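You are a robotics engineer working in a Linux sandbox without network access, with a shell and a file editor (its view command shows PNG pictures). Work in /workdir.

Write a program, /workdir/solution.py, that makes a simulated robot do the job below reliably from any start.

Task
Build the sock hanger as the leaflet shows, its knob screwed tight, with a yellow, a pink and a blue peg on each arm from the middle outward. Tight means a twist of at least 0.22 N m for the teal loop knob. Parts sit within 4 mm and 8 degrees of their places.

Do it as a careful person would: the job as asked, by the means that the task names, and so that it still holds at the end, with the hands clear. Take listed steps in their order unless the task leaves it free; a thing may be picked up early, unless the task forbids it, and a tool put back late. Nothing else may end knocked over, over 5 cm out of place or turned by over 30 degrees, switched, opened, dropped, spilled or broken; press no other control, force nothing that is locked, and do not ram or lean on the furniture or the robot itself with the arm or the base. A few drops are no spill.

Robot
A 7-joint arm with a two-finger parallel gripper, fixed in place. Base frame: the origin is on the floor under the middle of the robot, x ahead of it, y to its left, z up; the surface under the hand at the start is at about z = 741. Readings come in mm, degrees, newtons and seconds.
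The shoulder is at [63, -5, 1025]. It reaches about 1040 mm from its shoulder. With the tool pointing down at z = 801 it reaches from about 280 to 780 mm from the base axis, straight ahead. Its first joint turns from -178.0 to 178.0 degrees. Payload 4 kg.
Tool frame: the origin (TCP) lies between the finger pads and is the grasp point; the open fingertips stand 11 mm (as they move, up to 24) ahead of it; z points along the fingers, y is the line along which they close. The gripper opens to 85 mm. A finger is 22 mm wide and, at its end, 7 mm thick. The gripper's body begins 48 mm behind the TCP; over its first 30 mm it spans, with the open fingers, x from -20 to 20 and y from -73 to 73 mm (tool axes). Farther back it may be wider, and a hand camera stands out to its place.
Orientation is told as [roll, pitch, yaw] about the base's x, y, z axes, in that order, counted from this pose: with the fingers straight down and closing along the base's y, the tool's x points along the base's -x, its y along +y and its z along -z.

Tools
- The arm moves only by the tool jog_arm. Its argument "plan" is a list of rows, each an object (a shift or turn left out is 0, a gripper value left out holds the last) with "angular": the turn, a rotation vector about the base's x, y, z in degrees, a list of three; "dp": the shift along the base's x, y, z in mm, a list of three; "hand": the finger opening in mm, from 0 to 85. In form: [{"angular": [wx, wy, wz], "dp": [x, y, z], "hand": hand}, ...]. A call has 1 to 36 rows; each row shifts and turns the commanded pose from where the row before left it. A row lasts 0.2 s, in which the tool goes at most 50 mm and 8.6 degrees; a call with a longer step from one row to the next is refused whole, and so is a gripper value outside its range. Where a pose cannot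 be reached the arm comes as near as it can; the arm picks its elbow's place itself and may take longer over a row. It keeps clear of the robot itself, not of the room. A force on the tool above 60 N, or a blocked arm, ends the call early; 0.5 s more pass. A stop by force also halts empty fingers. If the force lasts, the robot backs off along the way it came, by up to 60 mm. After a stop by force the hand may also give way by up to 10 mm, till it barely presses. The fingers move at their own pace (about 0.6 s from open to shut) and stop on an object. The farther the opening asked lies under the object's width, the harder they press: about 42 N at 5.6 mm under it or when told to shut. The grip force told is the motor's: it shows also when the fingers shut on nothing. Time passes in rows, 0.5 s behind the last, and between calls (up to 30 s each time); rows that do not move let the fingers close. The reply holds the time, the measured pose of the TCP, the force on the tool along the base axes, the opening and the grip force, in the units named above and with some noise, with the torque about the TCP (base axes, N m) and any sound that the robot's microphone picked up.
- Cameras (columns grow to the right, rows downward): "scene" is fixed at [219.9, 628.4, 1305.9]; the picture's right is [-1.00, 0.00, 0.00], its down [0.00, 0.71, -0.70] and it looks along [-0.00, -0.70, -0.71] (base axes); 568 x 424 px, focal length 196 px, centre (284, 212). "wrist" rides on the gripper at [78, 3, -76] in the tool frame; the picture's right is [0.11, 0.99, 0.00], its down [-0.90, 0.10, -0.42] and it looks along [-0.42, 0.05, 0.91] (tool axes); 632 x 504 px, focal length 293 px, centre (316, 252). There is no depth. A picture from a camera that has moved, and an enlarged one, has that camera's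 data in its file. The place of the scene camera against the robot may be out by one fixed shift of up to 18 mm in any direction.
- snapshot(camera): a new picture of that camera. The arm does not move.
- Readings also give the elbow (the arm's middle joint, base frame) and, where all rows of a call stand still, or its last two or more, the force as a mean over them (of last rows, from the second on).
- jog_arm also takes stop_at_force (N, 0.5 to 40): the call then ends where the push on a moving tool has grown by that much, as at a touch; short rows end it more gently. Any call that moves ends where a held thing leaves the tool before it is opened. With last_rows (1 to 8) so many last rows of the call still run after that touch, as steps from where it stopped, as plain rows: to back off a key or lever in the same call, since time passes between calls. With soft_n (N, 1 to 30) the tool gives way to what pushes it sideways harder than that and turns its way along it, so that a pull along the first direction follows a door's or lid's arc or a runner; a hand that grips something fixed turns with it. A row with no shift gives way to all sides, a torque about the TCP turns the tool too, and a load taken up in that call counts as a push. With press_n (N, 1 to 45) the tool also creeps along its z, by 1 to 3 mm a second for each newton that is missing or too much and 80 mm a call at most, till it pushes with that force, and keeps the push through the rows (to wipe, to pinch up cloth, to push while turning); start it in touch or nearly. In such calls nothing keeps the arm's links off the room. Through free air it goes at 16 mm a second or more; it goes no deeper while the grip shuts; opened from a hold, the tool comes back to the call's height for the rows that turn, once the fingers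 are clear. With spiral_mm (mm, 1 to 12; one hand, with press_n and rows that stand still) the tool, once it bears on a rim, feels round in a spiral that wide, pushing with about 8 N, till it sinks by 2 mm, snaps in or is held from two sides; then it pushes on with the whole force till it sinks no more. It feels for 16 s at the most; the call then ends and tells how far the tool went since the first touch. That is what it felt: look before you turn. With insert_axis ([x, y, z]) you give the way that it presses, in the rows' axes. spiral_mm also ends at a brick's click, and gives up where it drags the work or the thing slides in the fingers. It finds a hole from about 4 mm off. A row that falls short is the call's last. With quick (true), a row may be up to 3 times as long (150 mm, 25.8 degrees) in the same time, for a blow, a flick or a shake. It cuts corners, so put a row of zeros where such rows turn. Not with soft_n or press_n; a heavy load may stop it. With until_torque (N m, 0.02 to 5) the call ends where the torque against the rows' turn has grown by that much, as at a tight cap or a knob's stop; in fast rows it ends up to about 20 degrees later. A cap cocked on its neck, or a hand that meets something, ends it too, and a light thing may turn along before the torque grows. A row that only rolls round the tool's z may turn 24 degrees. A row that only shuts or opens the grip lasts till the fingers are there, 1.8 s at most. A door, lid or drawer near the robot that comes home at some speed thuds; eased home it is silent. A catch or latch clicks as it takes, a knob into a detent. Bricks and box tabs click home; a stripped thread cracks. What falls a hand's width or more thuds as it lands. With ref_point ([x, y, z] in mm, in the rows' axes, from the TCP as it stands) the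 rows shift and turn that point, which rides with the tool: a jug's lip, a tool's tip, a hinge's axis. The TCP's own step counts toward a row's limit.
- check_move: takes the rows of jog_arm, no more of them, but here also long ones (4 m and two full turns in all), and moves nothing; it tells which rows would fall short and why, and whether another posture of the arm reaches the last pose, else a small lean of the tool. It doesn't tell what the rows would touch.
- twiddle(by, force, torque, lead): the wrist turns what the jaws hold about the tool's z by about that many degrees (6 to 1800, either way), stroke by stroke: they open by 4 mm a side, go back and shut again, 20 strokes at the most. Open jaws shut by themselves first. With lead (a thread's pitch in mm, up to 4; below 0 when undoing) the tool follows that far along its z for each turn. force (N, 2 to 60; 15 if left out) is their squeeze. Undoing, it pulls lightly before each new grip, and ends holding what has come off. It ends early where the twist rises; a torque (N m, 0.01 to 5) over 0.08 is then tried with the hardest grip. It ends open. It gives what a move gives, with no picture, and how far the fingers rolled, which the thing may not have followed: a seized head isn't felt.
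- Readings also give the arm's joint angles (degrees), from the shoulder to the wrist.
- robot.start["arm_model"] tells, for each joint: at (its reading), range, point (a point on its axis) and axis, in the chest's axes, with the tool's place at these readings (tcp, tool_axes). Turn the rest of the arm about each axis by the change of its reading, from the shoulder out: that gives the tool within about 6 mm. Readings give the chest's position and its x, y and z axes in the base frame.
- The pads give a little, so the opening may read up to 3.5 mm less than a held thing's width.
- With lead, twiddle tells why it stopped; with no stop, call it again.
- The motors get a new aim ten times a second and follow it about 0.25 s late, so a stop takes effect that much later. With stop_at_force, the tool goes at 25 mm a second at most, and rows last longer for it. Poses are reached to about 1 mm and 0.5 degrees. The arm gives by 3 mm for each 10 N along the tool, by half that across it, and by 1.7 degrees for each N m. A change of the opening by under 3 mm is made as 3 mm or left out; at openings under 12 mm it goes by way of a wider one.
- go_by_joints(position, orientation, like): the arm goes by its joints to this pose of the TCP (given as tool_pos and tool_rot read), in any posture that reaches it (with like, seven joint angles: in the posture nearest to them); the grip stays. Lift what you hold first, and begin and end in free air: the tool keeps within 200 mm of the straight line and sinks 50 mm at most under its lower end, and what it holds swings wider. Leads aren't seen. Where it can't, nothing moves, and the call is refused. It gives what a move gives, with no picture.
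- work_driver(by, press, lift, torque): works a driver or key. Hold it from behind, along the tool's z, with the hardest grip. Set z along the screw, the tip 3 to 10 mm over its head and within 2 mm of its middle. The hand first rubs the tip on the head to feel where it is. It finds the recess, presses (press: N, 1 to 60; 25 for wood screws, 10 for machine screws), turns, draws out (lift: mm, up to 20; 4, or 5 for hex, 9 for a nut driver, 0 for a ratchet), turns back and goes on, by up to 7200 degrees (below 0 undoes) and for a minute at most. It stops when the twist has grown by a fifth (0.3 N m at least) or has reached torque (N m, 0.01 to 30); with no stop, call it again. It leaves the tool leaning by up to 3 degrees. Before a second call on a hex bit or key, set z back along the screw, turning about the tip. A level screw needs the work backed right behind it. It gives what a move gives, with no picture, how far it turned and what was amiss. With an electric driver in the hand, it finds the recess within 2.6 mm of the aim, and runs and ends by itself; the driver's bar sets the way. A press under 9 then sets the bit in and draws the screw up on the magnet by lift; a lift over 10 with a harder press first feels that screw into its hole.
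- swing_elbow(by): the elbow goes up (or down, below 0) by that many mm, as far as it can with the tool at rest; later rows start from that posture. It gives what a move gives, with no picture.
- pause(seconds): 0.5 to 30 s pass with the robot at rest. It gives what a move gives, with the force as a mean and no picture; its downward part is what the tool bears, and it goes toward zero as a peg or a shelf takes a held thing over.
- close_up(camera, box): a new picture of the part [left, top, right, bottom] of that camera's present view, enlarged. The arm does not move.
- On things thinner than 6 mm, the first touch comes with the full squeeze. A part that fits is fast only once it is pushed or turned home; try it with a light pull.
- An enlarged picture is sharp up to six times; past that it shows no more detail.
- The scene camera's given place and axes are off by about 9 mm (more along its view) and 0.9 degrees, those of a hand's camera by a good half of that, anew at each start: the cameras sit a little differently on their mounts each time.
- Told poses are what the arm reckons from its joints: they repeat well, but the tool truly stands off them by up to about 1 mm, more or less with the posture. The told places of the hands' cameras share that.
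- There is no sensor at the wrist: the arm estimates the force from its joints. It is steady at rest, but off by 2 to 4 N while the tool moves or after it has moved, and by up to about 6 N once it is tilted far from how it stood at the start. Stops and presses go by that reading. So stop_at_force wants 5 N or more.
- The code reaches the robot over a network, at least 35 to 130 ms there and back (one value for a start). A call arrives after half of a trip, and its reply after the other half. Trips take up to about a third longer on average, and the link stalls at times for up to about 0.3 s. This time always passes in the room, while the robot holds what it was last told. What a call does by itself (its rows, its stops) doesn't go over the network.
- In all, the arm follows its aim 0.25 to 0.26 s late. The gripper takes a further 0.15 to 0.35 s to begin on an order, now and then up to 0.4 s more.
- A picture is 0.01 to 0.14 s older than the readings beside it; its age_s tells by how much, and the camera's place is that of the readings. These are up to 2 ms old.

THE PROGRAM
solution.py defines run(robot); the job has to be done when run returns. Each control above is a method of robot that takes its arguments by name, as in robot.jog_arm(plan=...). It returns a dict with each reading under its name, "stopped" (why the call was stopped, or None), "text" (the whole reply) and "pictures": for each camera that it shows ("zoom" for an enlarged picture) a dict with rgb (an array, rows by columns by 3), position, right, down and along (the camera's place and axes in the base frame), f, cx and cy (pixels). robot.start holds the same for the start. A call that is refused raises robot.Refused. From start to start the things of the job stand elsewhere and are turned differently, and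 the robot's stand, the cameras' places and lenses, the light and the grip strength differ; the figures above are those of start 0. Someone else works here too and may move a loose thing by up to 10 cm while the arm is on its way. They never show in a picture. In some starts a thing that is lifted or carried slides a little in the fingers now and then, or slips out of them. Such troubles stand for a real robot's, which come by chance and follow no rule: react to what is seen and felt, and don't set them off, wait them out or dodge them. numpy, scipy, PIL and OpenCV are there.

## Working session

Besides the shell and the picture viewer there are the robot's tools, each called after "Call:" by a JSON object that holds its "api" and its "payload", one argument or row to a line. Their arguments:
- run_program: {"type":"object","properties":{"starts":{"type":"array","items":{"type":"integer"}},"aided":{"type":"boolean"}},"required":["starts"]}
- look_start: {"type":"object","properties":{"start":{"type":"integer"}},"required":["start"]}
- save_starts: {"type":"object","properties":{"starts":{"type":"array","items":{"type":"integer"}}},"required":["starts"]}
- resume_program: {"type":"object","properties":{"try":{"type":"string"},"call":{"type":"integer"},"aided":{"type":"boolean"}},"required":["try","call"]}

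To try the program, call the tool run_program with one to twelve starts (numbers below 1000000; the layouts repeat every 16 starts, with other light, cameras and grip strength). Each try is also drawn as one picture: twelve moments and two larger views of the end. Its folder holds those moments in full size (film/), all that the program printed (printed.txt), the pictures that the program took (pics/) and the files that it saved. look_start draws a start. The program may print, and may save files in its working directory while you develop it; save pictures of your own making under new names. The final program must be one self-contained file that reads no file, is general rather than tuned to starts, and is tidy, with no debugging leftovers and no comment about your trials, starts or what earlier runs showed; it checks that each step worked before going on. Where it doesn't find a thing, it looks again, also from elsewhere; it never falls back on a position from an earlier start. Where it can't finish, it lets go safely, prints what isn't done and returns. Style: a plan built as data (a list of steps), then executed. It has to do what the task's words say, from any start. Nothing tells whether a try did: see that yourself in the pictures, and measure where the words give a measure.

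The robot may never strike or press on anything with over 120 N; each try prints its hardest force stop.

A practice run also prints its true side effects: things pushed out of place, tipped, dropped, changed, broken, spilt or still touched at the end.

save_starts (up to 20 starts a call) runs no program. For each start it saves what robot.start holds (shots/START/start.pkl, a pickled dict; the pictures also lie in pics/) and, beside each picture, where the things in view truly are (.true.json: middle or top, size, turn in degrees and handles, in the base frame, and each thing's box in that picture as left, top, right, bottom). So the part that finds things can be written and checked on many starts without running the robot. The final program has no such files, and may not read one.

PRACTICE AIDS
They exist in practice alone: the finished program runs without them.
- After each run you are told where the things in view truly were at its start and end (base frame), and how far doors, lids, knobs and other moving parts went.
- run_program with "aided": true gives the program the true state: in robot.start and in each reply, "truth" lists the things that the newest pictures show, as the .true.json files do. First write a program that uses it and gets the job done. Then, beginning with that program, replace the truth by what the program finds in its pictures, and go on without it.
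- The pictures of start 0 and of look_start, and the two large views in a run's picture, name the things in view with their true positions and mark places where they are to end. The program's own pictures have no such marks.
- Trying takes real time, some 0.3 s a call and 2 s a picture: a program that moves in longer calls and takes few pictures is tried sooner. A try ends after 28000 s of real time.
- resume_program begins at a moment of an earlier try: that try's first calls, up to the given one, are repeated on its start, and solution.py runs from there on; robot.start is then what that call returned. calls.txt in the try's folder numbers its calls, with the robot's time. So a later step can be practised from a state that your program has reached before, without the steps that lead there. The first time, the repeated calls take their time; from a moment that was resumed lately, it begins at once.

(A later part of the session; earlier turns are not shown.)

View /tmp/m.png

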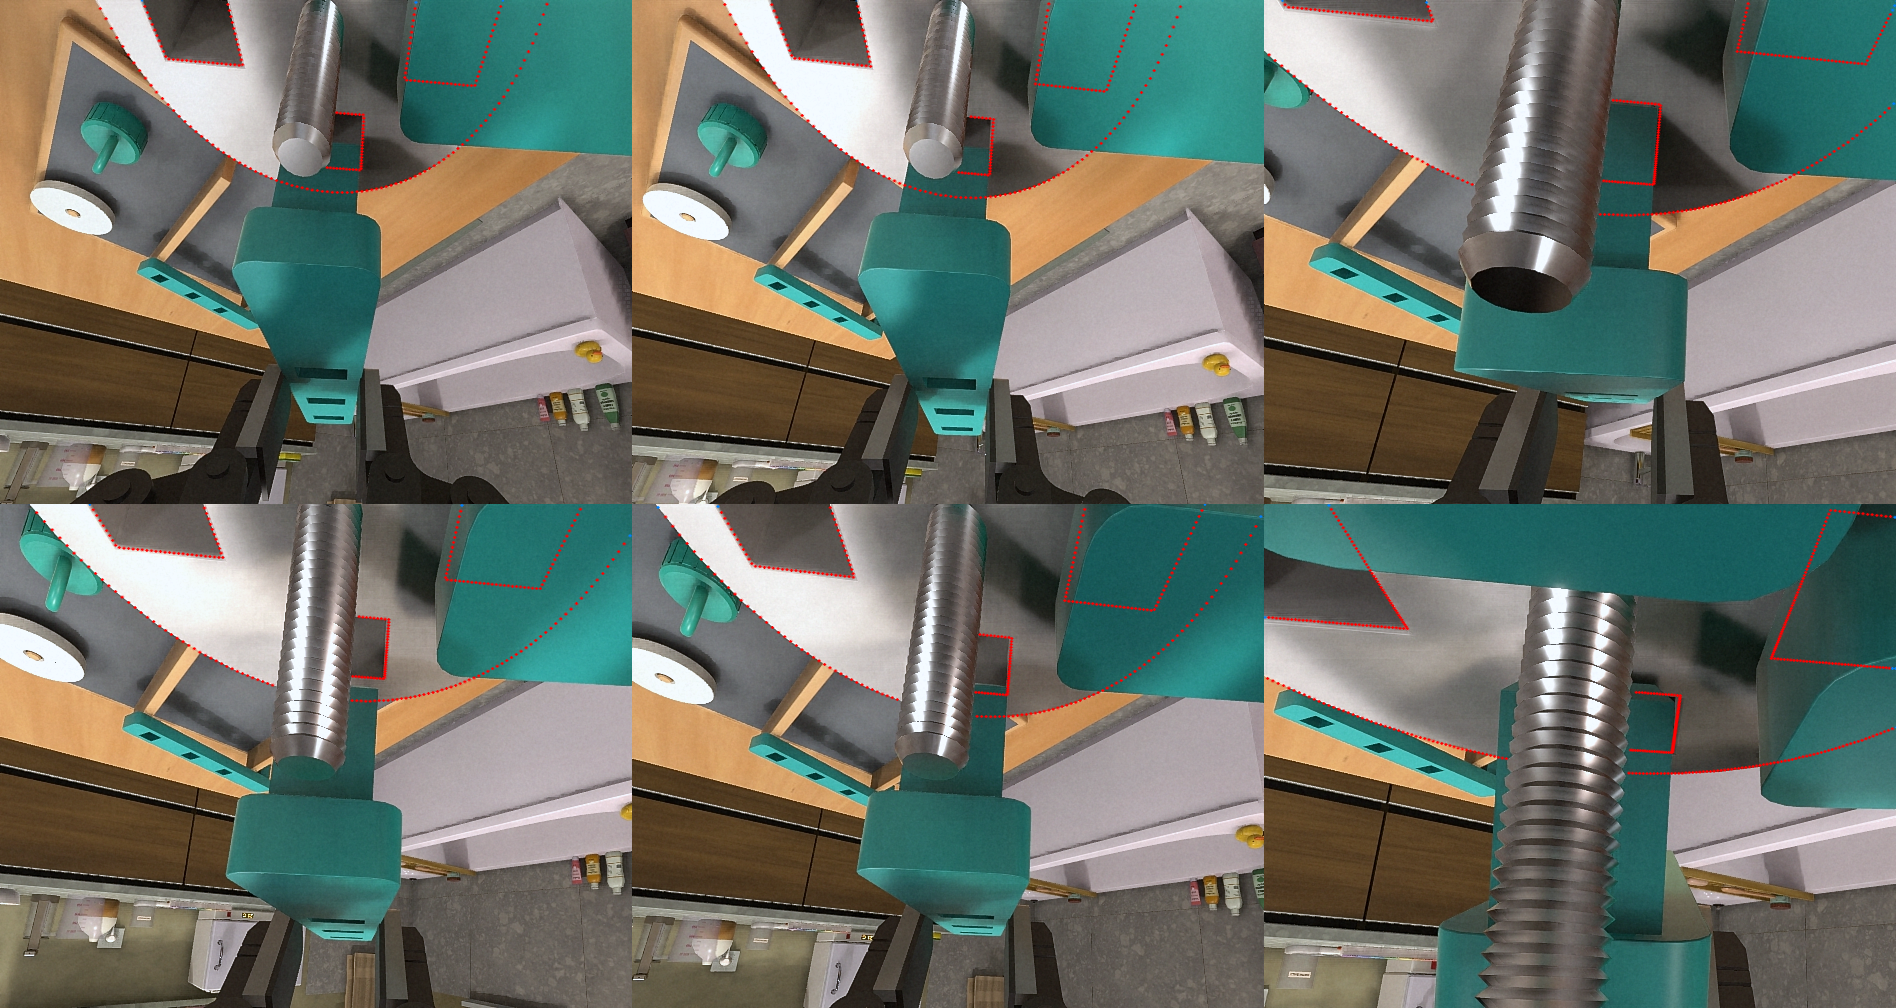

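```bash
cd /workdir && wc -l src/* && cat src/80_builder.py
```

```text
    87 src/00_head.py
   330 src/10_shapes.py
   169 src/15_kinds.py
   255 src/20_vision.py
   115 src/25_search.py
   199 src/30_scene.py
   242 src/40_arm.py
   129 src/50_pilot.py
   185 src/60_scout.py
   183 src/65_planner.py
   241 src/70_handler.py
   353 src/80_builder.py
  2488 total
# ---------------------------------------------------------------- the plan

TIGHT = 0.22
STRONG = 29.0
THREAD_PITCH = 1.25


@dataclass(frozen=True)
class Place:
    """Where a part belongs on its host, and how deep it goes in."""
    name: str
    kind: str
    host: str
    depth: float
    x: float = 0.0
    z: float = 0.0
    yaw: float = 0.0

    def seat(self, scale):
        return turn(z=self.yaw) @ shift(scale * self.x, 0, scale * self.z)

    def home(self, scene):
        return scene.hanger[self.host].frame @ self.seat(scene.scale)

    def model(self, scene):
        return Thing(self.kind, scene.kinds[self.kind].shape, self.home(scene))


def goals_at(places, scene):
    return [Goal(place.home(scene) @ turn(z=spin)) for place in places for spin in scene.kinds[place.kind].spins]


@dataclass(frozen=True)
class Step:
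    """A method of the builder, with the places that it concerns."""
    title: str
    action: str
    places: tuple = ()


SOCKETS = tuple(Place(f"arm {side + 1}", "arm", "stand", TENON_DEPTH, SOCKET_OFFSET, yaw=90 * side) for side in range(4))
COVER = Place("cover", "cover", "stand", STUD_HEIGHT - BAR_HEIGHT, z=BAR_HEIGHT)
KNOB_STARTED = Place("knob", "knob", "stand", KNOB_LEAD_IN, z=STUD_HEIGHT - KNOB_LEAD_IN)
KNOB = Place("knob", "knob", "stand", 0, z=BAR_HEIGHT + COVER_HEIGHT)
SLOTS = [tuple(Place(f"{peg} on {socket.name}", peg, socket.name, SHANK_LENGTH, SLOT_FIRST + rank * SLOT_PITCH, BAR_HEIGHT)
               for socket in SOCKETS) for rank, peg in enumerate(PEGS)]
WHOLE = (*SOCKETS, COVER, KNOB, *itertools.chain(*SLOTS))

PLAN = [
    Step("find the kit", "survey"),
    Step("clear the ground under the hanger", "clear_ground", (*SOCKETS, COVER, KNOB_STARTED, *itertools.chain(*SLOTS))),
    Step("set the four arms into the hub", "mount", SOCKETS),
    Step("lay the cover on the arms", "mount", (COVER,)),
    Step("set the knob on the stud", "mount", (KNOB_STARTED,)),
    Step("screw the knob tight", "tighten", (*SOCKETS, COVER, KNOB)),
    Step("hang a yellow peg in each inner slot", "mount", SLOTS[0]),
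    Step("hang a pink peg in each middle slot", "mount", SLOTS[1]),
    Step("hang a blue peg in each outer slot", "mount", SLOTS[2]),
    Step("leave the hanger where it stood", "put_back"),
    Step("set the arms square", "straighten", SOCKETS),
    Step("check the whole hanger", "review", WHOLE),
]


def surely_tight(twists):
    """Whether the latest measures of the twist lie above the mark by more than their noise explains."""
    return any(np.mean(twists[-count:]) - 0.19 / np.sqrt(count) > TIGHT for count in range(2, len(twists) + 1))


class Builder:
    """Carries out the steps of the plan."""

    def __init__(self, robot):
        self.arm, self.scene = Arm(robot), Scene()
        self.pilot = Pilot(self.arm, self.scene)
        self.scout = Scout(self.pilot)
        self.handler = Handler(self.scout)
        self.planner = self.handler.planner
        self.clamped = False
        self.left_sites = []

    @property
    def handle(self):
        return self.scene.hanger["knob" if self.clamped else "stand"]

    def perform(self, step):
        """Does a step; after a mishap it takes stock and tries again, as long as it gets on."""
        mishaps = []
        while True:
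            try:
                if mishaps and step.places:
                    self.recover(step.places)
                return getattr(self, step.action)(*step.places)
            except Trouble as trouble:
                mishaps.append(len(self.scene.hanger))
                if mishaps.count(mishaps[-1]) > 5:
                    raise
                print(f"Trying again to {step.title}, as {trouble}.")

    def recover(self, places):
        self.handler.unload()
        near = self.arm.frame[:3, 3]
        self.step_back()
        empty = [place for place in places if place.name not in self.scene.hanger and self.scout.missing(place.kind)]
        views = self.view_hanger() if empty else []
        for place in empty:
            part = self.sighting(place, views)
            if part and self.scout.missing(place.kind):
                self.scene.hanger[place.name] = part
                self.inspect(place, views)
        self.scout.restock(near)

    def survey(self):
        self.scout.survey()
        if any(map(self.scout.missing, KIT)):
            self.scout.restock(self.scene.fixtures["tray"].middle)
        note("scale", self.scene.scale * 100, "table", self.scene.table, "fix", self.arm.fix)  #D

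    def foresee(self, filled):
        """A planner for the scene as it will be once these places are filled."""
        later = self.planner.without(*(part for part in self.scene.loose if any(part.kind == place.kind for place in filled)))
        for place in filled:
            later.scene.hanger[place.name] = place.model(later.scene)
        return later

    def clear_ground(self, *places):
        """Moves those parts aside that the growing hanger would keep the hand from."""
        for part in list(self.scene.loose):
            own = [place for place in places if place.kind == part.kind]
            later = self.foresee(places[:places.index(own[0])])
            if part in self.scene.loose and not later.can_take(part) and self.planner.can_take(part):
                self.shift_for_grip([part], goals_at(own, later.scene), later)

    def mount(self, *places):
        """Fills those places that are empty."""
        def awkward(part):
            return part.frame[2, 2] < 0.7 or np.linalg.norm((part.middle - scene.stand.middle)[:2]) < 200

        scene, name = self.scene, places[0].kind
        for _ in range(len(places) + 6):
            empty = [place for place in places if place.name not in scene.hanger]
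            if not empty:
                return
            save_state(self.scout, name)  #D
            parts, goals = [part for part in scene.loose if part.kind == name], goals_at(empty, scene)
            move = self.planner.choose(filter(awkward, parts), goals) or self.planner.choose(parts, goals)
            if not parts:
                raise Trouble(f"one {name} is missing")
            if not move:
                if self.shift_for_grip(parts, goals) or self.make_room(parts, goals):
                    continue
                self.scout.restock(parts[0].middle)
                raise Trouble(f"the {name} is out of the hand's reach")
            place = min(empty, key=lambda place: gap(place.home(scene), move.goal.frame)[0])
            host, seats = scene.hanger[place.host], [place.seat(scene.scale) @ turn(z=spin) for spin in scene.kinds[name].spins]
            self.handler.take(move)
            scene.hanger[place.name] = self.handler.insert(host, seats, scene.scale * place.depth)
            self.inspect(place, [self.arm.look(scene.hanger[place.name].points, 15)])
        raise Trouble(f"no grip suits the {name}")

    def shift_for_grip(self, parts, goals, later=None):
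        """Lays one of the parts down anew, if it can then be gripped as the goals require."""
        move = next(filter(None, (self.planner.stopover(part, goals, later) for part in parts)), None)
        if move:
            self.handler.take(move)
            self.handler.set_down([move.goal])
            self.scout.restock(move.goal.frame[:3, 3])
        return bool(move)

    def make_room(self, parts, goals):
        """Sets the hanger a little aside, if that lets the hand get at one of the parts."""
        site = self.planner.sidestep(self.handle, parts, goals)
        if site is not None:
            left = self.scene.stand.frame
            self.handler.carry_hanger(self.handle, site)
            self.left_sites.append(left)
            self.step_back()
            self.scout.restock(parts[0].middle)
        return site is not None

    def put_back(self):
        while self.left_sites:
            self.handler.carry_hanger(self.handle, self.left_sites[-1])
            self.step_back()
            if max(gap(self.scene.stand.frame, self.left_sites[-1])) > 10:
                raise Trouble("the hanger is not back at its site")
            self.left_sites.pop()

    def sighting(self, place, views):
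        """The part that the views show in its place or part way in, or None."""
        scene = self.scene
        part = scene.hanger.get(place.name, place.model(scene))
        seen = scene.locate(part, views, (2, 2, 2, 3, 3, 5), [rise * UP for rise in np.arange(5, place.depth - 8, 6)])
        note("  sighting", place.name, inverse(place.home(self.scene)) @ seen.frame, seen.quality)  #D
        return seen if seen.quality > 0.5 else None

    def seated(self, place, part):
        """Whether the part sits in its place, but for its play; arms and cover sag a little till they are clamped."""
        home, spins = place.home(self.scene), self.scene.kinds[place.kind].spins
        skews = [gap(home @ turn(z=spin), part.frame)[1] for spin in spins]
        skew = angle(home[:3, 2], part.frame[:3, 2]) if len(spins) > 2 else min(skews)
        leeway = 2.7 if place.kind in PEGS else 4 if self.clamped else 6
        return np.linalg.norm(part.middle - part.at(home @ turn(z=yaw_between(home, part.frame))).middle) < leeway and skew < 8

    def inspect(self, place, views):
        """Makes sure that a part sits in its place, with a closer look and a push if need be."""
        scene, part = self.scene, self.scene.hanger[place.name]
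        seen = self.sighting(place, views)
        for closer in range(3):
            if seen and self.seated(place, seen) and (closer or seen.quality > 0.65):
                break
            if closer:
                if not seen or seen.frame[2, 2] < 0.95 or not scene.kinds[place.kind].pushes:
                    break
                part.frame = seen.frame
                self.handler.push_home(part, place.home(scene))
            self.step_back()
            seen = self.sighting(place, self.scout.two_views(part.middle, part.radius + 10))
        part.frame = (seen or part).frame
        if not seen or not self.seated(place, seen):
            if place.kind in PEGS or not self.clamped:
                del scene.hanger[place.name]
                scene.loose += [part] if seen else []
            raise Trouble(f"the {place.name} is not in its place")
        if self.clamped:
            self.square_up()

    def square_up(self):
        """Notes that the clamped parts lie level in their places; only their turn about the vertical has play."""
        for place in WHOLE:
            if place.name in self.scene.hanger:
                part = self.scene.hanger[place.name]
                part.frame = shift(*place.home(self.scene)[:3, 3]) @ turn(z=bearing(part.frame[:3, 0]))

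    def step_back(self):
        self.pilot.rise()
        self.arm.grip(85)
        self.scout.check_hanger()

    def view_hanger(self):
        views = self.scout.two_views(self.scene.stand.frame[:3, 3], 180)
        seen = self.scene.fit_hanger(self.scene.stand.frame, views)
        if seen.quality > 0.6:
            self.scene.move_hanger(seen.frame)
        return views

    def reach_for_knob(self, knob, grips):
        """Brings the fingers round the knob with that grip which leaves the wrist room to turn."""
        knob.frame = shift(*self.scene.stand.frame[:2, 3], knob.frame[2, 3]) @ turn(z=bearing(knob.frame[:3, 0]))
        grip = cheapest([(abs(self.arm.reach.joints(knob.frame @ grip.frame)[6] - 60), grip) for grip in grips],
                        lambda grip: 0 if self.planner.play(knob, grip) else np.inf)
        if not grip:
            raise Trouble("the hand has no room over the knob")
        self.handler.reach_for(knob, grip, (1, 1, 1, 0.01, 0.01, 10))
        return grip

    def turn_body(self, knob):
        """Runs the knob down its thread and turns it on by small steps; tells whether that has made it tight."""
        arm, twists = self.arm, []
        grip = self.reach_for_knob(knob, [grip for grip in self.scene.kinds["knob"].grips if grip.frame[2, 2] < -0.999])
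        if any(arm.do("twiddle", by=720, force=20, torque=0.1, lead=THREAD_PITCH)["stopped"] for _ in range(6)):
            while len(twists) < 12 and not surely_tight(twists):
                start = pose((knob.frame @ grip.frame)[:3, :3], arm.frame[:3, 3])
                arm.follow(arm.reach.line(arm.frame, start, arm.spin_to(start)))
                twists.append(arm.wring(grip.width))
            self.square_up()
        note("twists", np.array(twists), arm.strength)  #D
        return surely_tight(twists) and arm.strength > STRONG

    def turn_loop(self, knob):
        """Turns the knob on by its loop, like a wing nut; tells whether that has made it tight."""
        scale, twists = self.scene.scale, []
        grip = self.reach_for_knob(knob, grips(shift(z=scale * KNOB_HEIGHT + 2.5), 2 * scale * LOOP_WIRE, (0,)))
        while len(twists) < 6 and not surely_tight(twists):
            twists.append(self.arm.wring(grip.width))
        note("twists by loop", np.array(twists), self.arm.strength)  #D
        return surely_tight(twists)

    def tighten(self, *clamped):
        """Screws the knob tight by its round body, and by its loop as well where the fingers are too weak for that.

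        A stand that has turned along is turned back.
        """
        scene, knob, site = self.scene, self.scene.hanger["knob"], self.scene.stand.frame
        save_state(self.scout, "tighten")  #D
        for way in (self.turn_body, self.turn_loop):
            tight = way(knob)
            self.handler.back_off()
            self.step_back()
            views = self.view_hanger()
            knob.frame = best(fit(knob.at(knob.frame @ turn(z=yaw)), views, (1, 1, 3, 1, 1, 15), 3, scene.things(knob))
                              for yaw in range(0, 180, 20)).frame
            if tight:
                break
        else:
            raise Trouble("the knob does not get tight")
        self.clamped = True
        for place in clamped:
            self.inspect(place, views)
        if abs(yaw_between(site, scene.stand.frame)) > 18:
            self.handler.carry_hanger(knob, pose(site[:3, :3], scene.stand.frame[:3, 3]))
            self.step_back()

    def straighten(self, *places):
        """Swings those arms back that stand to one side within the play of their sockets."""
        scene = self.scene
        for leeway in (0.9, 1.3, 2.5, 2.5):
            self.step_back()
            views = self.view_hanger()
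            for place in places:
                self.inspect(place, views)
            turns = {place: yaw_between(scene.hanger[place.name].frame, place.home(scene)) for place in places}
            note("turns", np.array(list(turns.values())))  #D
            crooked = [place for place in places if abs(turns[place]) > leeway]
            if not crooked:
                return
            for place in crooked:
                self.handler.swivel(scene.hanger[place.name], turns[place])
                scene.hanger[place.name].frame = place.home(scene)
                self.square_up()
        raise Trouble("an arm stays askew")

    def review(self, *places):
        """Looks the hanger over, after hanging up any peg that has come off."""
        for place in places:
            self.mount(place)
        self.step_back()
        views = self.view_hanger()
        for place in places:
            self.inspect(place, views)

    def stand_clear(self):
        self.handler.unload()
        with contextlib.suppress(Trouble):
            self.put_back()
        self.pilot.rise()
        self.arm.grip(85)
        self.arm.slide(self.arm.reach.drawn_in(shift(z=60) @ self.arm.frame))


def run(robot):
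    builder, steps = Builder(robot), list(PLAN)
    try:
        while steps:
            builder.perform(steps[0])
            steps.pop(0)
        print("The hanger is built.")
    except Trouble as trouble:
        print(f"Stopped, as {trouble}. Not done: {'; '.join(step.title for step in steps)}.")
    try:
        builder.stand_clear()
    except Trouble as trouble:
        print(f"The hand is not clear, as {trouble}.")
```

```bash
cd /workdir && cat src/70_handler.py
```

```text
# ---------------------------------------------------------------- taking and putting

FIRM = 15.0


class Handler:
    """Picks parts up and puts them down."""

    def __init__(self, scout):
        self.scout, self.pilot, self.arm, self.scene = scout, scout.pilot, scout.arm, scout.scene
        self.planner = Planner(self.arm.reach, self.scene)
        self.move = None

    def reach_for(self, part, grip, slack, play=10):
        """Brings the open fingers round a part, after a last look at it."""
        arm, scene = self.arm, self.scene
        near = arm.reach.drawn_in(part.frame @ grip.frame @ shift(z=-BACK))
        self.pilot.rise()
        arm.grip(grip.width + 2 * play)
        self.pilot.hover(near)
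        if self.scout.check_hanger(glance=True):
            raise Trouble("the stand has been moved")
        self.pilot.travel(near)
        views = [arm.look(part.points, 20)]
        seen = scene.locate(part, views, slack, circle(5, 0, 6))
        note("  seen", inverse(part.frame) @ seen.frame, seen.quality)  #D
        if seen.quality < 0.5 or (part in scene.loose and scene.righted(seen, views, part) is not seen):
            scene.loose = [other for other in scene.loose if other is not part]
            raise Trouble(f"the {part.kind} does not lie as expected")
        part.frame = seen.frame
        tool = part.frame @ grip.frame
        arm.slide(tool @ shift(z=-32))
        if not all(arm.creep(tool @ shift(z=-left)) for left in (18, 4, 0)) and gap(arm.frame, tool)[0] > 3:
            self.back_off()
            raise Trouble(f"the fingers met something on their way to the {part.kind}")

    def take(self, move):
        """Grips the part and lifts it; a peg is first turned square, so that it does not bind in the rack."""
        arm, scene, part, grip = self.arm, self.scene, move.part, move.grip
        note("take", part.kind, part.frame, "grip", grip.frame, grip.width, grip.cost, self.planner.play(part, grip))  #D
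        self.reach_for(part, grip, HANGING if scene.hangs(part) else RESTING, self.planner.play(part, grip))
        arm.grip(0)
        note("  shut", arm.opening, inverse(part.frame @ grip.frame) @ arm.frame, arm.force)  #D
        scene.loose.remove(part)
        if not grip.closed.width - 4 < arm.opening < grip.width + 4:
            grip.cost += 2
            self.let_go(max(arm.opening, grip.width))
            raise Trouble(f"the fingers did not get the {part.kind}")
        self.move = Move(part, grip.closed, move.goal)
        arm.held = part.at(inverse(grip.square.frame) if grip.square else inverse(arm.frame) @ part.frame)
        arm.held.frame[1, 3] = inverse(grip.closed.frame)[1, 3]
        if scene.hangs(part):
            skew = wrap(2 * yaw_between(scene.fixtures["rack"].frame, part.frame) + 180) / 2
            arm.slide(arm.frame @ arm.held.frame @ turn(z=-skew) @ inverse(arm.held.frame))
        arm.slide(shift(z=self.planner.lift_of(part)) @ arm.frame, 10)

    def view_held(self, points=np.zeros((0, 3))):
        """Measures how the part sits in the fingers, in a picture that also shows the points."""
        def slipped(tilt=0, sag=0, roll=turn()):
            guess = held.at(shift(z=-sag) @ pads @ turn(y=tilt) @ inverse(pads) @ held.frame @ roll)
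            return fit(guess, [view], (3, 0.7, 0.7, 1.5, 0.1 if blind else 6, 0.5), 3, self.scene.things(), view.tool)

        arm = self.arm
        view = arm.look(np.vstack([arm.load(arm.frame)[0].points, points]))
        held = view.blockers.pop()
        blind = held.kind in PEGS and end_on(inverse(arm.held.frame))
        pads = view.tool @ shift(z=fingertip(arm.opening) - 7)
        searches = [(0.85, 0.05, [0], [0], self.scene.kinds[held.kind].rolls),
                    (0.85, 0.1, [0], [2, 4, 6, 9]),
                    (0.75, 0.2, [0] if blind else [-7, 7, -15, 15], [0, 3, 7]),
                    (0.45, 0.2, range(-90, 91, 10))]
        seen = slipped()
        for enough, lead, *ways in searches:
            if seen.quality < enough:
                other = best(itertools.starmap(slipped, itertools.product(*ways)))
                seen = other if other.quality > seen.quality + lead else seen
        note("  held", inverse(held.frame) @ seen.frame, seen.quality, arm.opening, "blind" * bool(blind))  #D
        arm.held = held.at(inverse(view.tool) @ (seen if seen.quality > 0.4 else held).frame, seen.quality)
        view.blockers += arm.load(view.tool)
        return view

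    def line_up(self, host, seat):
        """Measures the held part and its host in one picture; false if that shows the host to be gone."""
        scene, view = self.scene, self.view_held(carry(host.frame @ seat, circle(40, 0)))
        if self.arm.held.quality <= 0.4:
            raise Trouble(f"the {self.arm.held.kind} sits askew in the fingers")
        if host.kind == "rack":
            return True
        seen = scene.fit_hanger(host.frame, [view]) if host is scene.stand else scene.refit(host, [view], MOUNTED)
        note("  host", inverse(host.frame) @ seen.frame, seen.quality)  #D
        if seen.quality > 0.6 and host is scene.stand:
            scene.move_hanger(seen.frame)
        elif seen.quality > 0.6:
            host.frame = seen.frame
        return seen.quality > 0.35 or view.shows(carry(host.frame @ seat, circle(20, 0))).mean() < 0.15

    def aim(self, goals):
        """The easiest way on to one of the goals, with the part as it now sits in the fingers."""
        grip = Grip(inverse(self.arm.held.frame), self.move.grip.width, 0)
        move = self.planner.redirect(Move(self.move.part, grip), goals) or self.planner.redirect(self.move, goals)
        if not move:
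            raise Trouble(f"the {self.arm.held.kind} cannot be set down with this grip")
        return move

    def enter(self, rim, radius):
        """Lowers the part by 6 mm from where it meets the rim, feeling round if it is held up."""
        arm = self.arm
        if not arm.creep(shift(z=1) @ rim):
            return False
        for step, sunk in ((4.5, 3.5), (2.5, 6)):
            arm.slide(shift(z=-step) @ arm.frame, 2)
            for share in (0.6, 1):
                if (arm.frame - rim)[2, 3] + sunk > 1.6:
                    note("  stir", sunk, (arm.frame - rim)[:3, 3], arm.force)  #D
                    arm.stir(share * radius)
            note("  entered", sunk, (arm.frame - rim)[:3, 3], arm.force)  #D
            if (arm.frame - rim)[2, 3] + sunk > 2.5:
                return False
        return True

    def insert(self, host, seats, depth):
        """Lowers the held part by depth into the handiest of the host's seats and lets go; gives it as it sits."""
        def seat():
            planned = inverse(host.frame) @ move.goal.frame @ move.grip.frame @ arm.held.frame
            return min(seats, key=lambda seat: gap(seat, planned)[1])

        def tool(height):
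            return shift(z=height) @ host.frame @ seat() @ inverse(arm.held.frame)

        def sunk():
            free = arm.force
            arm.creep(shift(z=(tool(drop) - arm.frame)[2, 3]) @ arm.frame, FIRM if snug else 7)
            if not snug:
                self.view_held()
            elif not arm.press(tool(-5)[2, 3], free):
                return False
            off = inverse(host.frame @ seat()) @ arm.frame @ arm.held.frame
            note("  down", drop, off, arm.force - free)  #D
            return np.hypot(*off[:2, 3]) < 4 and angle(off[:3, 2], UP) < 10 and off[2, 3] < max(drop + 3.5, depth - 12)

        arm, snug = self.arm, self.arm.held.kind in PEGS
        for radius, wary in ((2, True), (3, True), (4, False), (4, False)):
            moved = True
            while moved:
                move = self.aim([Goal(host.frame @ seat) for seat in seats])
                drop = self.planner.drop(move)
                self.pilot.hover(tool(depth + 16))
                moved = self.scout.check_hanger(glance=host.kind == "rack")
            self.pilot.travel(tool(depth + 16))
            unstrained = arm.held
            if (all((self.line_up(host, seat()) or not wary) and arm.creep(tool(depth + height)) for height in (7, 3))
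                    and self.enter(tool(depth), radius) and sunk()):
                part = move.part.at(host.frame @ seat())
                self.let_go(move.grip.width)
                return part
            arm.held = unstrained
            arm.slide(shift(z=(tool(depth + 16) - arm.frame)[2, 3]) @ arm.frame, 10)
            self.view_held()
        raise Trouble(f"the {arm.held.kind} does not go in")

    def push_home(self, part, home):
        """Presses a part that stands proud down with the shut fingers."""
        def blocked(push):
            return 0 if all(self.planner.free_way(frame @ push.frame, 0, part) for frame in (part.frame, home)) else np.inf

        arm = self.arm
        push = cheapest(self.planner.takings(part.at(home), self.scene.kinds[part.kind].pushes), blocked)
        if not push:
            raise Trouble(f"the hand has no room over the {part.kind}")
        proud = (part.frame - home)[2, 3]
        tool = shift(z=proud) @ home @ push.frame
        note("push home", part.kind, proud)  #D
        self.pilot.rise()
        arm.grip(0)
        self.pilot.hover(shift(z=20) @ tool)
        if not self.scout.check_hanger():
            self.pilot.travel(shift(z=20) @ tool)
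            free = arm.force
            arm.creep(shift(z=min(3 - proud, 0)) @ tool, FIRM)
            arm.press(tool[2, 3] - proud - 2.5, free)
            arm.slide(shift(z=20) @ tool, 15)
            part.frame = home

    def swivel(self, part, degrees):
        """Turns an arm within the play of its socket, by closing the fingers where its outer end should be."""
        def blocked(grip):
            return 0 if self.planner.free_way(part.frame @ grip.frame, grip.width + 30, part) else np.inf

        scale = self.scene.scale
        between_pegs = grips(shift(scale * (SLOT_FIRST + 1.5 * SLOT_PITCH)), scale * BAR_WIDTH, BOTH_WAYS)
        grip = cheapest(self.planner.takings(part, between_pegs), blocked)
        note("swivel", degrees, grip and grip.frame)  #D
        if grip:
            self.reach_for(part, grip, MOUNTED)
            self.arm.slide(part.frame @ turn(z=degrees) @ grip.frame, 3)
            self.arm.grip(grip.width - 1)
            note("  swivelled", self.arm.opening - grip.width, self.arm.force)  #D
            self.let_go(grip.width + 10)

    def set_down(self, goals):
        """Leaves the held part at the handiest of the resting places."""
        arm, scene, move = self.arm, self.scene, self.aim(goals)
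        part, rack = move.part.at(move.goal.settled), scene.fixtures["rack"]
        note("set down", move.goal.frame)  #D
        if scene.hangs(part):
            self.insert(rack, [inverse(rack.frame) @ move.goal.frame], scene.scale * SHANK_LENGTH)
        else:
            self.pilot.travel(shift(z=25) @ move.goal.frame @ move.grip.frame)
            self.view_held()
            arm.creep(shift(z=part.at(move.goal.frame).bottom - arm.load(arm.frame)[0].bottom + self.planner.drop(move)) @ arm.frame)
            self.let_go(move.grip.width)
        scene.loose.append(part)

    def unload(self):
        """Lays down what the fingers still hold."""
        if self.arm.held:
            self.set_down(self.planner.stops(self.move.part))

    def carry_hanger(self, handle, site):
        """Lifts the hanger a little by one of its parts and sets it down at the site."""
        arm, scene, grip = self.arm, self.scene, self.planner.carrying(handle, site)
        if not grip:
            raise Trouble("the hanger cannot be carried")
        note("carry hanger", inverse(scene.stand.frame) @ site)  #D
        self.reach_for(handle, grip, STANDING)
        arm.grip(0)
        start = arm.frame
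        if abs(arm.opening - grip.width) < 4:
            lifted = shift(z=15) @ start
            if not arm.slide(lifted, 3) and not arm.slide(site @ inverse(scene.stand.frame) @ lifted, 8):
                scene.move_hanger(site)
            arm.creep(shift(z=(start - arm.frame)[2, 3] - 2) @ arm.frame)
        self.let_go(grip.width)

    def back_off(self):
        self.arm.slide(self.arm.reach.drawn_in(self.arm.frame @ shift(z=-BACK)), 15)

    def let_go(self, width):
        self.arm.held = None
        self.arm.grip(width + 10)
        self.back_off()
```

```bash
cd /workdir && cat src/30_scene.py src/60_scout.py
```

```text
# ---------------------------------------------------------------- what is where

# How far, along and about the base axes, a thing may lie off its expected pose.
ANYHOW = (6, 6, 10, 8, 8, 8)
ON_TABLE = (8, 8, 1, 0.2, 0.2, 4)
RESTING = (5, 5, 0.7, 2.5, 2.5, 5)
HANGING = (4, 4, 0.02, 0.02, 0.02, 10)
STANDING = (5, 5, 0.02, 0.01, 0.01, 3)
MOUNTED = (3, 3, 0.4, 0.2, 0.2, 2)

ON_HEAD = np.vstack([rectangle(5, 14, z) for z in (4, HEAD_HEIGHT - 2)])


class Scene:
    """The table's height, the fixtures, the loose parts and the hanger as far as it is built."""

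    def __init__(self):
        self.table = ROUGH_TABLE
        self.scale = 1.0
        self.kinds = {}
        self.fixtures = {}
        self.loose = []
        self.hanger = {}

    @property
    def stand(self):
        return self.hanger["stand"]

    def things(self, *but):
        return [thing for thing in (*self.fixtures.values(), *self.loose, *self.hanger.values()) if thing not in but]

    def hangs(self, part):
        """Whether the part is a peg in the rack."""
        above = part.frame[2, 3] - self.table - self.scale * (MAT_HEIGHT + RAIL_HEIGHT)
        return part.kind in PEGS and part.frame[2, 2] > 0.9 and above > -4

    def shown(self, part, views):
        """Whether each of the views shows enough of the part to tell its distance."""
        return all(view.shows(carry(part.frame, part.shape.core), self.things(part)).mean() > 0.5 for view in views)

    def clearance(self, moving, *but):
        return min([moving.bottom - self.table, ROOMY] + [thing.clearance(moving) for thing in self.things(*but)])

    def refit(self, thing, views, slack, reach=4.0, offset=(0, 0, 0)):
        """The thing as the views show it, with a quality that also counts its colour."""
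        others = self.things(thing)
        seen = fit(thing.at(shift(*offset) @ thing.frame), views, slack, reach, others)
        return seen.at(seen.frame, seen.quality * min(1, 1.15 * fill(seen, views, others)))

    def locate(self, thing, views, slack, offsets):
        """Refits the thing, and if that leaves doubt, also from the offsets."""
        seen = self.refit(thing, views, slack)
        if seen.quality < 0.8 and len(offsets):
            other = best(self.refit(thing, views, slack, offset=offset) for offset in offsets)
            return other if other.quality > seen.quality + 0.08 else seen
        return seen

    def righted(self, part, views, *but):
        """The part; an arm is turned end for end if that fits better, and rolled over if its tenon shows on the other side."""
        def evidence(arm):
            bar, tenon = arm.shape.solids
            tenon = Thing("tenon", Shape("any", [tenon], extras=[bar]), arm.frame)
            return sum(np.sum(find_edges(tenon, view, 0.8, self.things(*but)).weights - 0.65) for view in views)

        if part.kind != "arm":
            return part
        rolled, *reversals = self.kinds["arm"].twins[:3]
        turned = best(self.settled(part.at(part.frame @ reversal), views, *but) for reversal in reversals)
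        note("  righted", turned.quality - part.quality, evidence(part) - evidence(part.at(part.frame @ rolled)))  #D
        part = turned if turned.quality > part.quality + 0.05 else part
        return max(part, part.at(part.frame @ rolled, part.quality), key=evidence)

    def rested(self, part):
        """The part's frame, raised by the little that would leave it sunk into the table or the tray."""
        supports = [self.fixtures["tray"].clearance(part)] if "tray" in self.fixtures else []
        sunk = -min(0, part.bottom - self.table, *supports)
        return shift(z=sunk if sunk < 4 else 0) @ part.frame

    def inland(self, points):
        """How far the points lie within the part of the table that the fixtures and the stand span."""
        feet = np.vstack([carry(thing.frame, thing.shape.wire) for thing in (*self.fixtures.values(), self.hanger["foot"])])
        edges = ConvexHull(feet[feet[:, 2] < self.table + 15, :2]).equations
        return -(points[..., :2] @ edges[:, :2].T + edges[:, 2]).max(-1)

    def on_foot(self):
        return [part for part in self.loose if np.linalg.norm((part.middle - self.stand.middle)[:2]) < self.scale * FOOT_RADIUS]

    def hanger_at(self, frame):
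        return [thing.at(frame @ inverse(self.stand.frame) @ thing.frame) for thing in self.hanger.values()]

    def fit_hanger(self, frame, views):
        stand, *riders = self.hanger_at(frame)
        return fit(stand, views, STANDING, 5, self.things(*self.hanger.values()), riders=riders)

    def move_hanger(self, frame):
        for thing, moved in zip(self.hanger.values(), self.hanger_at(frame)):
            thing.frame = moved.frame

    def find_hanger(self, views):
        """The stand, wherever near its last place the views show it with what it carries."""
        stand, frames = self.stand, []
        bars = Shape("teal", [Solid(carry(inverse(stand.frame) @ thing.frame, thing.shape.solids[0].points))
                              for thing in self.hanger.values() if thing.kind == "arm"])
        rests = [stand.frame @ turn(z=yaw) for yaw in range(0, 360, 4)]
        for view in views:
            chart = Chart(view, stand.frame[:3, 3], 320, 2.5)
            frames += spot_hub(chart, stand.shape, stand.frame[2, 3], 2)
            if bars.solids:
                frames += [frame for _, frame in chart.spot(bars, rests, likeness(chart.rgb, bars), 3)]
        found = best(self.fit_hanger(frame, views) for frame in frames + [stand.frame])
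        twins = [self.fit_hanger(found.frame @ turn(z=yaw), views) for yaw in (0, 90, 180, 270)]
        return max(twins, key=lambda twin: twin.quality - gap(twin.frame, stand.frame)[1] / 1500)

    def spots(self, name, views, middle, half):
        """Guesses at things of a kind on the table, the rack or the hanger near a point, the likeliest first."""
        kind, spots = self.kinds[name], []
        floors = self.table + self.scale * np.array([0, RAIL_HEIGHT + MAT_HEIGHT, HUB_HEIGHT + BAR_HEIGHT])
        floor = floors[np.argmin(np.abs(floors + 20 - middle[2]))]
        for view in views:
            chart = Chart(view, (*middle[:2], floor + 20), half, half / 120, self.things())
            like = likeness(chart.rgb, kind.shape, rare=True)
            for (lie, height), first in itertools.product(kind.rests, (0, 180)):
                rests = [shift(z=floor + height) @ turn(z=yaw) @ lie @ shift(*-kind.shape.middle)
                         for yaw in range(first, first + 180, kind.yaw_step)]
                spots += chart.spot(kind.shape, rests, like, 5)
        return [Thing(name, kind.shape, frame, score) for score, frame in sorted(spots, key=lambda spot: -spot[0])]

    def settled(self, guess, views, *but):
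        """The guess at a loose part, refitted; it loses in quality as far as it sinks into the table or other things."""
        others = self.things(*but)
        thing = fit(fit(guess, views, ANYHOW, 5, others), views, ANYHOW, 3, others)
        core = carry(thing.frame, thing.shape.core)
        sunk = np.any([core[:, 2] < self.table - 2] + [other.contains(core + 2 * UP) for other in others], 0).mean()
        return thing.at(thing.frame, thing.quality * min(1, 1.15 * fill(thing, views, others)) * max(0, 1 - 1.5 * sunk))

    def polished(self, thing, views, *but):
        """Fits a doubtful part anew from poses round about, for as long as that helps."""
        while 0.3 < thing.quality < 0.85:
            other = best(self.settled(thing.at(thing.frame @ jolt), views, *but) for jolt in thing.shape.jolts)
            if other.quality < thing.quality + 0.04:
                break
            thing = other
        return thing

    def find(self, name, views, middle, half):
        """The things of a kind, not known so far, that the views show near a point; the surest first."""
        def covers(front, thing):
            core = carry(thing.frame, thing.shape.core)
            return np.mean([front.hides(view.eye, core, 2, beyond=9) for view in views]) > 0.45

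        tried, found = [], []
        for guess in self.spots(name, views, middle, half):
            if sum(covers(thing, guess) * (1 + 4 * (thing.quality > 0.75)) for thing in tried) < 8:
                tried.append(self.settled(guess, views))
        for thing in sorted(tried, key=lambda thing: -thing.quality):
            if thing.quality > 0.3 and not any(covers(better, thing) for better in found):
                twins = [self.settled(thing.at(thing.frame @ twin), views) for twin in self.kinds[name].twins]
                found.append(self.righted(self.polished(best([thing] + twins), views), views))
        return sorted(found, key=lambda thing: -thing.quality)

    def track(self, mat, riders, views):
        """Follows the tray or the rack, and what rides on it, if the views show that it has been nudged."""
        if np.mean([view.shows(mat.points) for view in views]) > 0.5:
            others = self.things(mat, *riders)
            seen = fit(mat, views, ON_TABLE, 8, others)
            if seen.quality < 0.35:
                seen = best(fit(mat.at(mat.frame @ shift(*offset) @ turn(z=yaw)), views, ON_TABLE, 8, others)
                            for offset in circle(14, 0, 6) for yaw in (-7, 0, 7))
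            note("  track", mat.kind, inverse(mat.frame) @ seen.frame, seen.quality)  #D
            if seen.quality > 0.35 and np.abs(seen.points - mat.points).max() > 4:
                for thing in (*riders, mat):
                    thing.frame = seen.frame @ inverse(mat.frame) @ thing.frame

    def hooks(self, rack):
        """The frames in which pegs hang in the rack."""
        return [rack.frame @ shift(*self.scale * np.array([rail * RAIL_PITCH, place * PEG_PITCH, RAIL_HEIGHT])) @ turn(z=90)
                for rail in (-1, 0, 1) for place in (-1.5, -0.5, 0.5, 1.5)]

    def racks(self, view):
        """Guesses at the rack, wherever the view shows rows of coloured heads."""
        rack = Thing("rack", self.kinds["rack"].shape, np.eye(4))
        head = self.kinds[PEGS[0]].shape.solids[0]
        heads = Shape("any", [Solid(carry(hook, head.points)) for hook in self.hooks(rack)])
        level = self.table + self.scale * MAT_HEIGHT
        chart = Chart(view, (*view.eye[:2], level + heads.middle[2]), 480, 3, self.things())
        like = np.max([likeness(chart.rgb, self.kinds[name].shape, rare=True) for name in PEGS], axis=0)
        rests = [shift(z=level) @ turn(z=yaw) for yaw in range(0, 180, 3)]
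        return [rack.at(frame, score) for score, frame in chart.spot(heads, rests, like, 3)]

    def pegs_on(self, rack, views):
        """The pegs that the views show hanging in the rack."""
        pegs, others = [], self.things(*self.loose) + [rack]
        for frame in self.hooks(rack):
            colours = colours_at(carry(frame, ON_HEAD), views, others)
            for name in PEGS:
                shape = self.kinds[name].shape
                if len(colours) and likeness(colours[None], shape).mean() > 0.3:
                    pegs.append(Thing(name, shape, frame))
        return pegs
# ---------------------------------------------------------------- finding things

KIT = {"arm": 4, "cover": 1, "knob": 1, **dict.fromkeys(PEGS, 4)}
SWEEPS = [(520, (70, 47, 24, 1)), (440, (-50, -25, 0, 25, 50, 75))]
ROUND_THE_HUB = [(270, 210), (270, 270), (200, 210), (90, 210), (90, 270), (150, 240)]


class Scout:
    """Looks about and keeps the scene up to date."""

    def __init__(self, pilot):
        self.pilot, self.arm, self.scene = pilot, pilot.arm, pilot.scene
        self.overviews = []

    def survey(self):
        """Finds the stand, the leaflet, the rack and the tray, with the parts on them."""
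        self.arm.grip(85)
        self.overviews = []
        wanted = {"leaflet": self.find_leaflet, "rack": self.find_rack, "tray": self.find_tray}
        for radius, bearings in SWEEPS:
            for heading in bearings:
                self.pilot.travel(shift(*self.arm.reach.shoulder[:2], self.scene.table + 390) @ turn(z=heading)
                                  @ shift(radius) @ turn(y=-10) @ turn(z=-90) @ DOWN)
                self.overviews.append(self.arm.look())
            try:
                if not self.scene.hanger:
                    self.find_stand()
                for name, finder in wanted.items():
                    if name not in self.scene.fixtures:
                        self.scene.fixtures[name] = finder()
                return
            except Trouble as trouble:
                print(f"Looking again, as {trouble}.")
        raise Trouble("the kit was not found")

    def find_stand(self):
        """Finds the stand and, on it, the camera's seat and colour cast and the kit's size."""
        arm, scene = self.arm, self.scene
        sightings = [(view, find_hub(view, (*view.eye[:2], ROUGH_TABLE + HUB_HEIGHT), 330)) for view in self.overviews]
        if not any(hub for _, hub in sightings):
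            raise Trouble("the stand is not in sight")
        top, close = best(hub for _, hub in sightings if hub).frame[:3, 3], []
        for spin, distance in 3 * ROUND_THE_HUB:
            close.append(self.pilot.look_at(top + circle(55, 0), distance, close[-4:], [spin]))
            hub = find_hub(close[-1], top, 70)
            sightings += [(close[-1], hub)] if hub else []
            hub = hub or find_hub(arm.look(), top, 180)
            top = hub.frame[:3, 3] if hub else top
            sightings = [(view, hub) for view, hub in sightings if hub and np.linalg.norm((hub.frame[:3, 3] - top)[:2]) < 35]
            if sum(view in close for view, _ in sightings) >= 5:
                fix, hub, scale, sway = calibrate(sightings)
                note("calibrate", len(sightings), fix, hub, scale * 100, sway)  #D
                if sway < 1.5 and abs(scale - 1) < 0.1:
                    break
                sightings = sightings[-4:]
        else:
            raise Trouble("the views of the stand do not agree")
        scene.hanger = {"stand": Thing("stand", stand_shape(scale), hub),
                        "foot": Thing("foot", foot_shape(scale), hub @ shift(z=-scale * HUB_HEIGHT))}
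        scene.table, scene.scale, scene.kinds = hub[2, 3] - scale * HUB_HEIGHT, scale, kinds_of(scale)
        close = [view for view, _ in sightings[-5:]]
        for view in close:
            view.correct(fix, 1)
        white = np.median(colours_at(carry(hub, scale * circle(HUB_RADIUS - 3, 0)), close), axis=0)
        arm.fix, arm.balance = fix, white.mean() / white
        for view in self.overviews:
            view.correct(fix, arm.balance)

    def find_leaflet(self):
        leaflet = find_leaflet(self.overviews, np.r_[self.scene.stand.middle[:2], self.scene.table])
        if leaflet.quality < 0.5:
            raise Trouble("the leaflet is not in sight")
        return leaflet

    def find_rack(self):
        scene = self.scene
        racks = [rack for view in self.overviews for rack in scene.racks(view)]
        if not racks:
            raise Trouble("the rack is not in sight")
        rack = best(racks)
        for enough in (12, 9):
            views = self.two_views(rack.middle + 35 * UP, 160)
            guesses = [rack, *itertools.chain(*map(scene.racks, views))]
            rack = max((fit(guess, views, ON_TABLE, 8) for guess in guesses),
                       key=lambda rack: 8 * rack.quality + len(scene.pegs_on(rack, views)))
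            heads = colours_at(np.vstack([carry(hook, ON_HEAD) for hook in scene.hooks(rack)]), views)
            for name in PEGS:
                learn_tint(scene.kinds[name].shape, heads)
                note("tint", name, scene.kinds[name].shape.tint)  #D
            pegs = scene.pegs_on(rack, views)
            note("rack", rack.frame, rack.quality, len(pegs))  #D
            if len(pegs) >= enough:
                scene.loose += pegs
                return rack
        raise Trouble("the pegs are not in sight")

    def find_tray(self):
        scene = self.scene
        scene.loose = list(filter(scene.hangs, scene.loose))
        arms = [fit(guess, [view]) for view in self.overviews
                for guess in scene.spots("arm", [view], (*view.eye[:2], scene.table), 380)[:12]]
        if not arms or best(arms).quality < 0.4:
            raise Trouble("the arms are not in sight")
        middle = np.median([arm.middle for arm in arms if arm.quality > 0.75 * best(arms).quality], axis=0)
        middle += 35 * self.arm.reach.outward(middle)
        views = self.two_views(middle, 220)
        for name in ("arm", "cover", "knob"):
            self.take_stock(name, views, middle, 260)
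        trays = [fit(guess, views, ON_TABLE, 8, scene.things()) for guess in scene.spots("tray", views, middle, 260)]
        if not trays or best(trays).quality < 0.5:
            raise Trouble("the tray is not in sight")
        scene.fixtures["post"] = Thing("post", post_shape(scene.scale), best(trays).frame)
        return best(trays)

    def two_views(self, middle, radius):
        views = []
        for _ in range(2):
            views.append(self.pilot.look_at(middle + circle(radius, 0, 16), 170 + 0.85 * radius, views,
                                            but=self.scene.loose))
        return views

    def missing(self, name):
        return KIT[name] - sum(thing.kind == name for thing in self.scene.things() + self.arm.load(self.arm.frame))

    def take_stock(self, name, views, middle, half):
        """Notes the parts of a kind that the views show, with a closer look at doubtful ones."""
        scene = self.scene
        for part in scene.find(name, views, middle, half):
            if not self.missing(name):
                break
            if part.quality < 0.8 or not scene.shown(part, views):
                closer = self.two_views(part.middle, part.radius + 25)
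                part = best([scene.settled(part, closer)] + scene.find(name, closer, part.middle, part.radius + 40))
            note("stock", name, part.frame, part.quality)  #D
            if part.quality > 0.55:
                scene.loose.append(part.at(scene.rested(part)))

    def restock(self, near):
        """Looks round a point, then elsewhere, till every part of the kit is accounted for."""
        scene = self.scene
        tray, rack = (scene.fixtures[name].middle for name in ("tray", "rack"))
        low = [np.r_[place[:2], scene.table + 20] for place in (near, scene.stand.middle, tray, rack, *near + circle(210, 0, 6))]
        for middle in low[:4] + [scene.stand.middle + 45 * UP, rack + 77 * UP] + low[4:]:
            try:
                views = self.two_views(middle, 170)
            except Trouble:
                continue
            scene.track(scene.fixtures["tray"], [scene.fixtures["post"]], views)
            scene.track(scene.fixtures["rack"], list(filter(scene.hangs, scene.loose)), views)
            for part in list(scene.loose):
                if not scene.hangs(part) and scene.shown(part, views):
                    seen = scene.polished(scene.settled(part, views, part), views, part)
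                    part.frame = scene.rested(seen)
                    if seen.quality < 0.55:
                        scene.loose.remove(part)
            for peg in scene.pegs_on(scene.fixtures["rack"], views):
                known = any(np.linalg.norm(peg.middle - part.middle) < 15 for part in scene.loose)
                if self.missing(peg.kind) and not known and scene.refit(peg, views, HANGING).quality > 0.55:
                    scene.loose.append(peg)
            for name in filter(self.missing, KIT):
                self.take_stock(name, views, middle, 200)
            if not any(map(self.missing, KIT)):
                return

    def check_hanger(self, glance=False):
        """Makes sure of where the hanger stands; tells whether it has been moved.

        A glance is skipped where the camera has no good view of it.
        """
        scene, before = self.scene, self.scene.stand.frame
        points = np.vstack([carry(thing.frame, thing.shape.case.points) for thing in scene.hanger.values()])
        if glance and self.arm.vantage(self.arm.frame).shows(scene.hanger["foot"].points).mean() < 0.6:
            return False
        seen = scene.fit_hanger(before, [self.arm.look(points)])
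        note("  hanger", inverse(before) @ seen.frame, seen.quality)  #D
        if seen.quality > 0.6 and glance:
            return False
        for _ in range(2):
            if seen.quality < 0.6:
                seen = scene.find_hanger(self.two_views(before[:3, 3], 260))
                note("  hanger sought", inverse(before) @ seen.frame, seen.quality)  #D
        if seen.quality < 0.5:
            raise Trouble("the stand is not in sight")
        scene.move_hanger(seen.frame)
        return max(gap(before, seen.frame)) > 3
```

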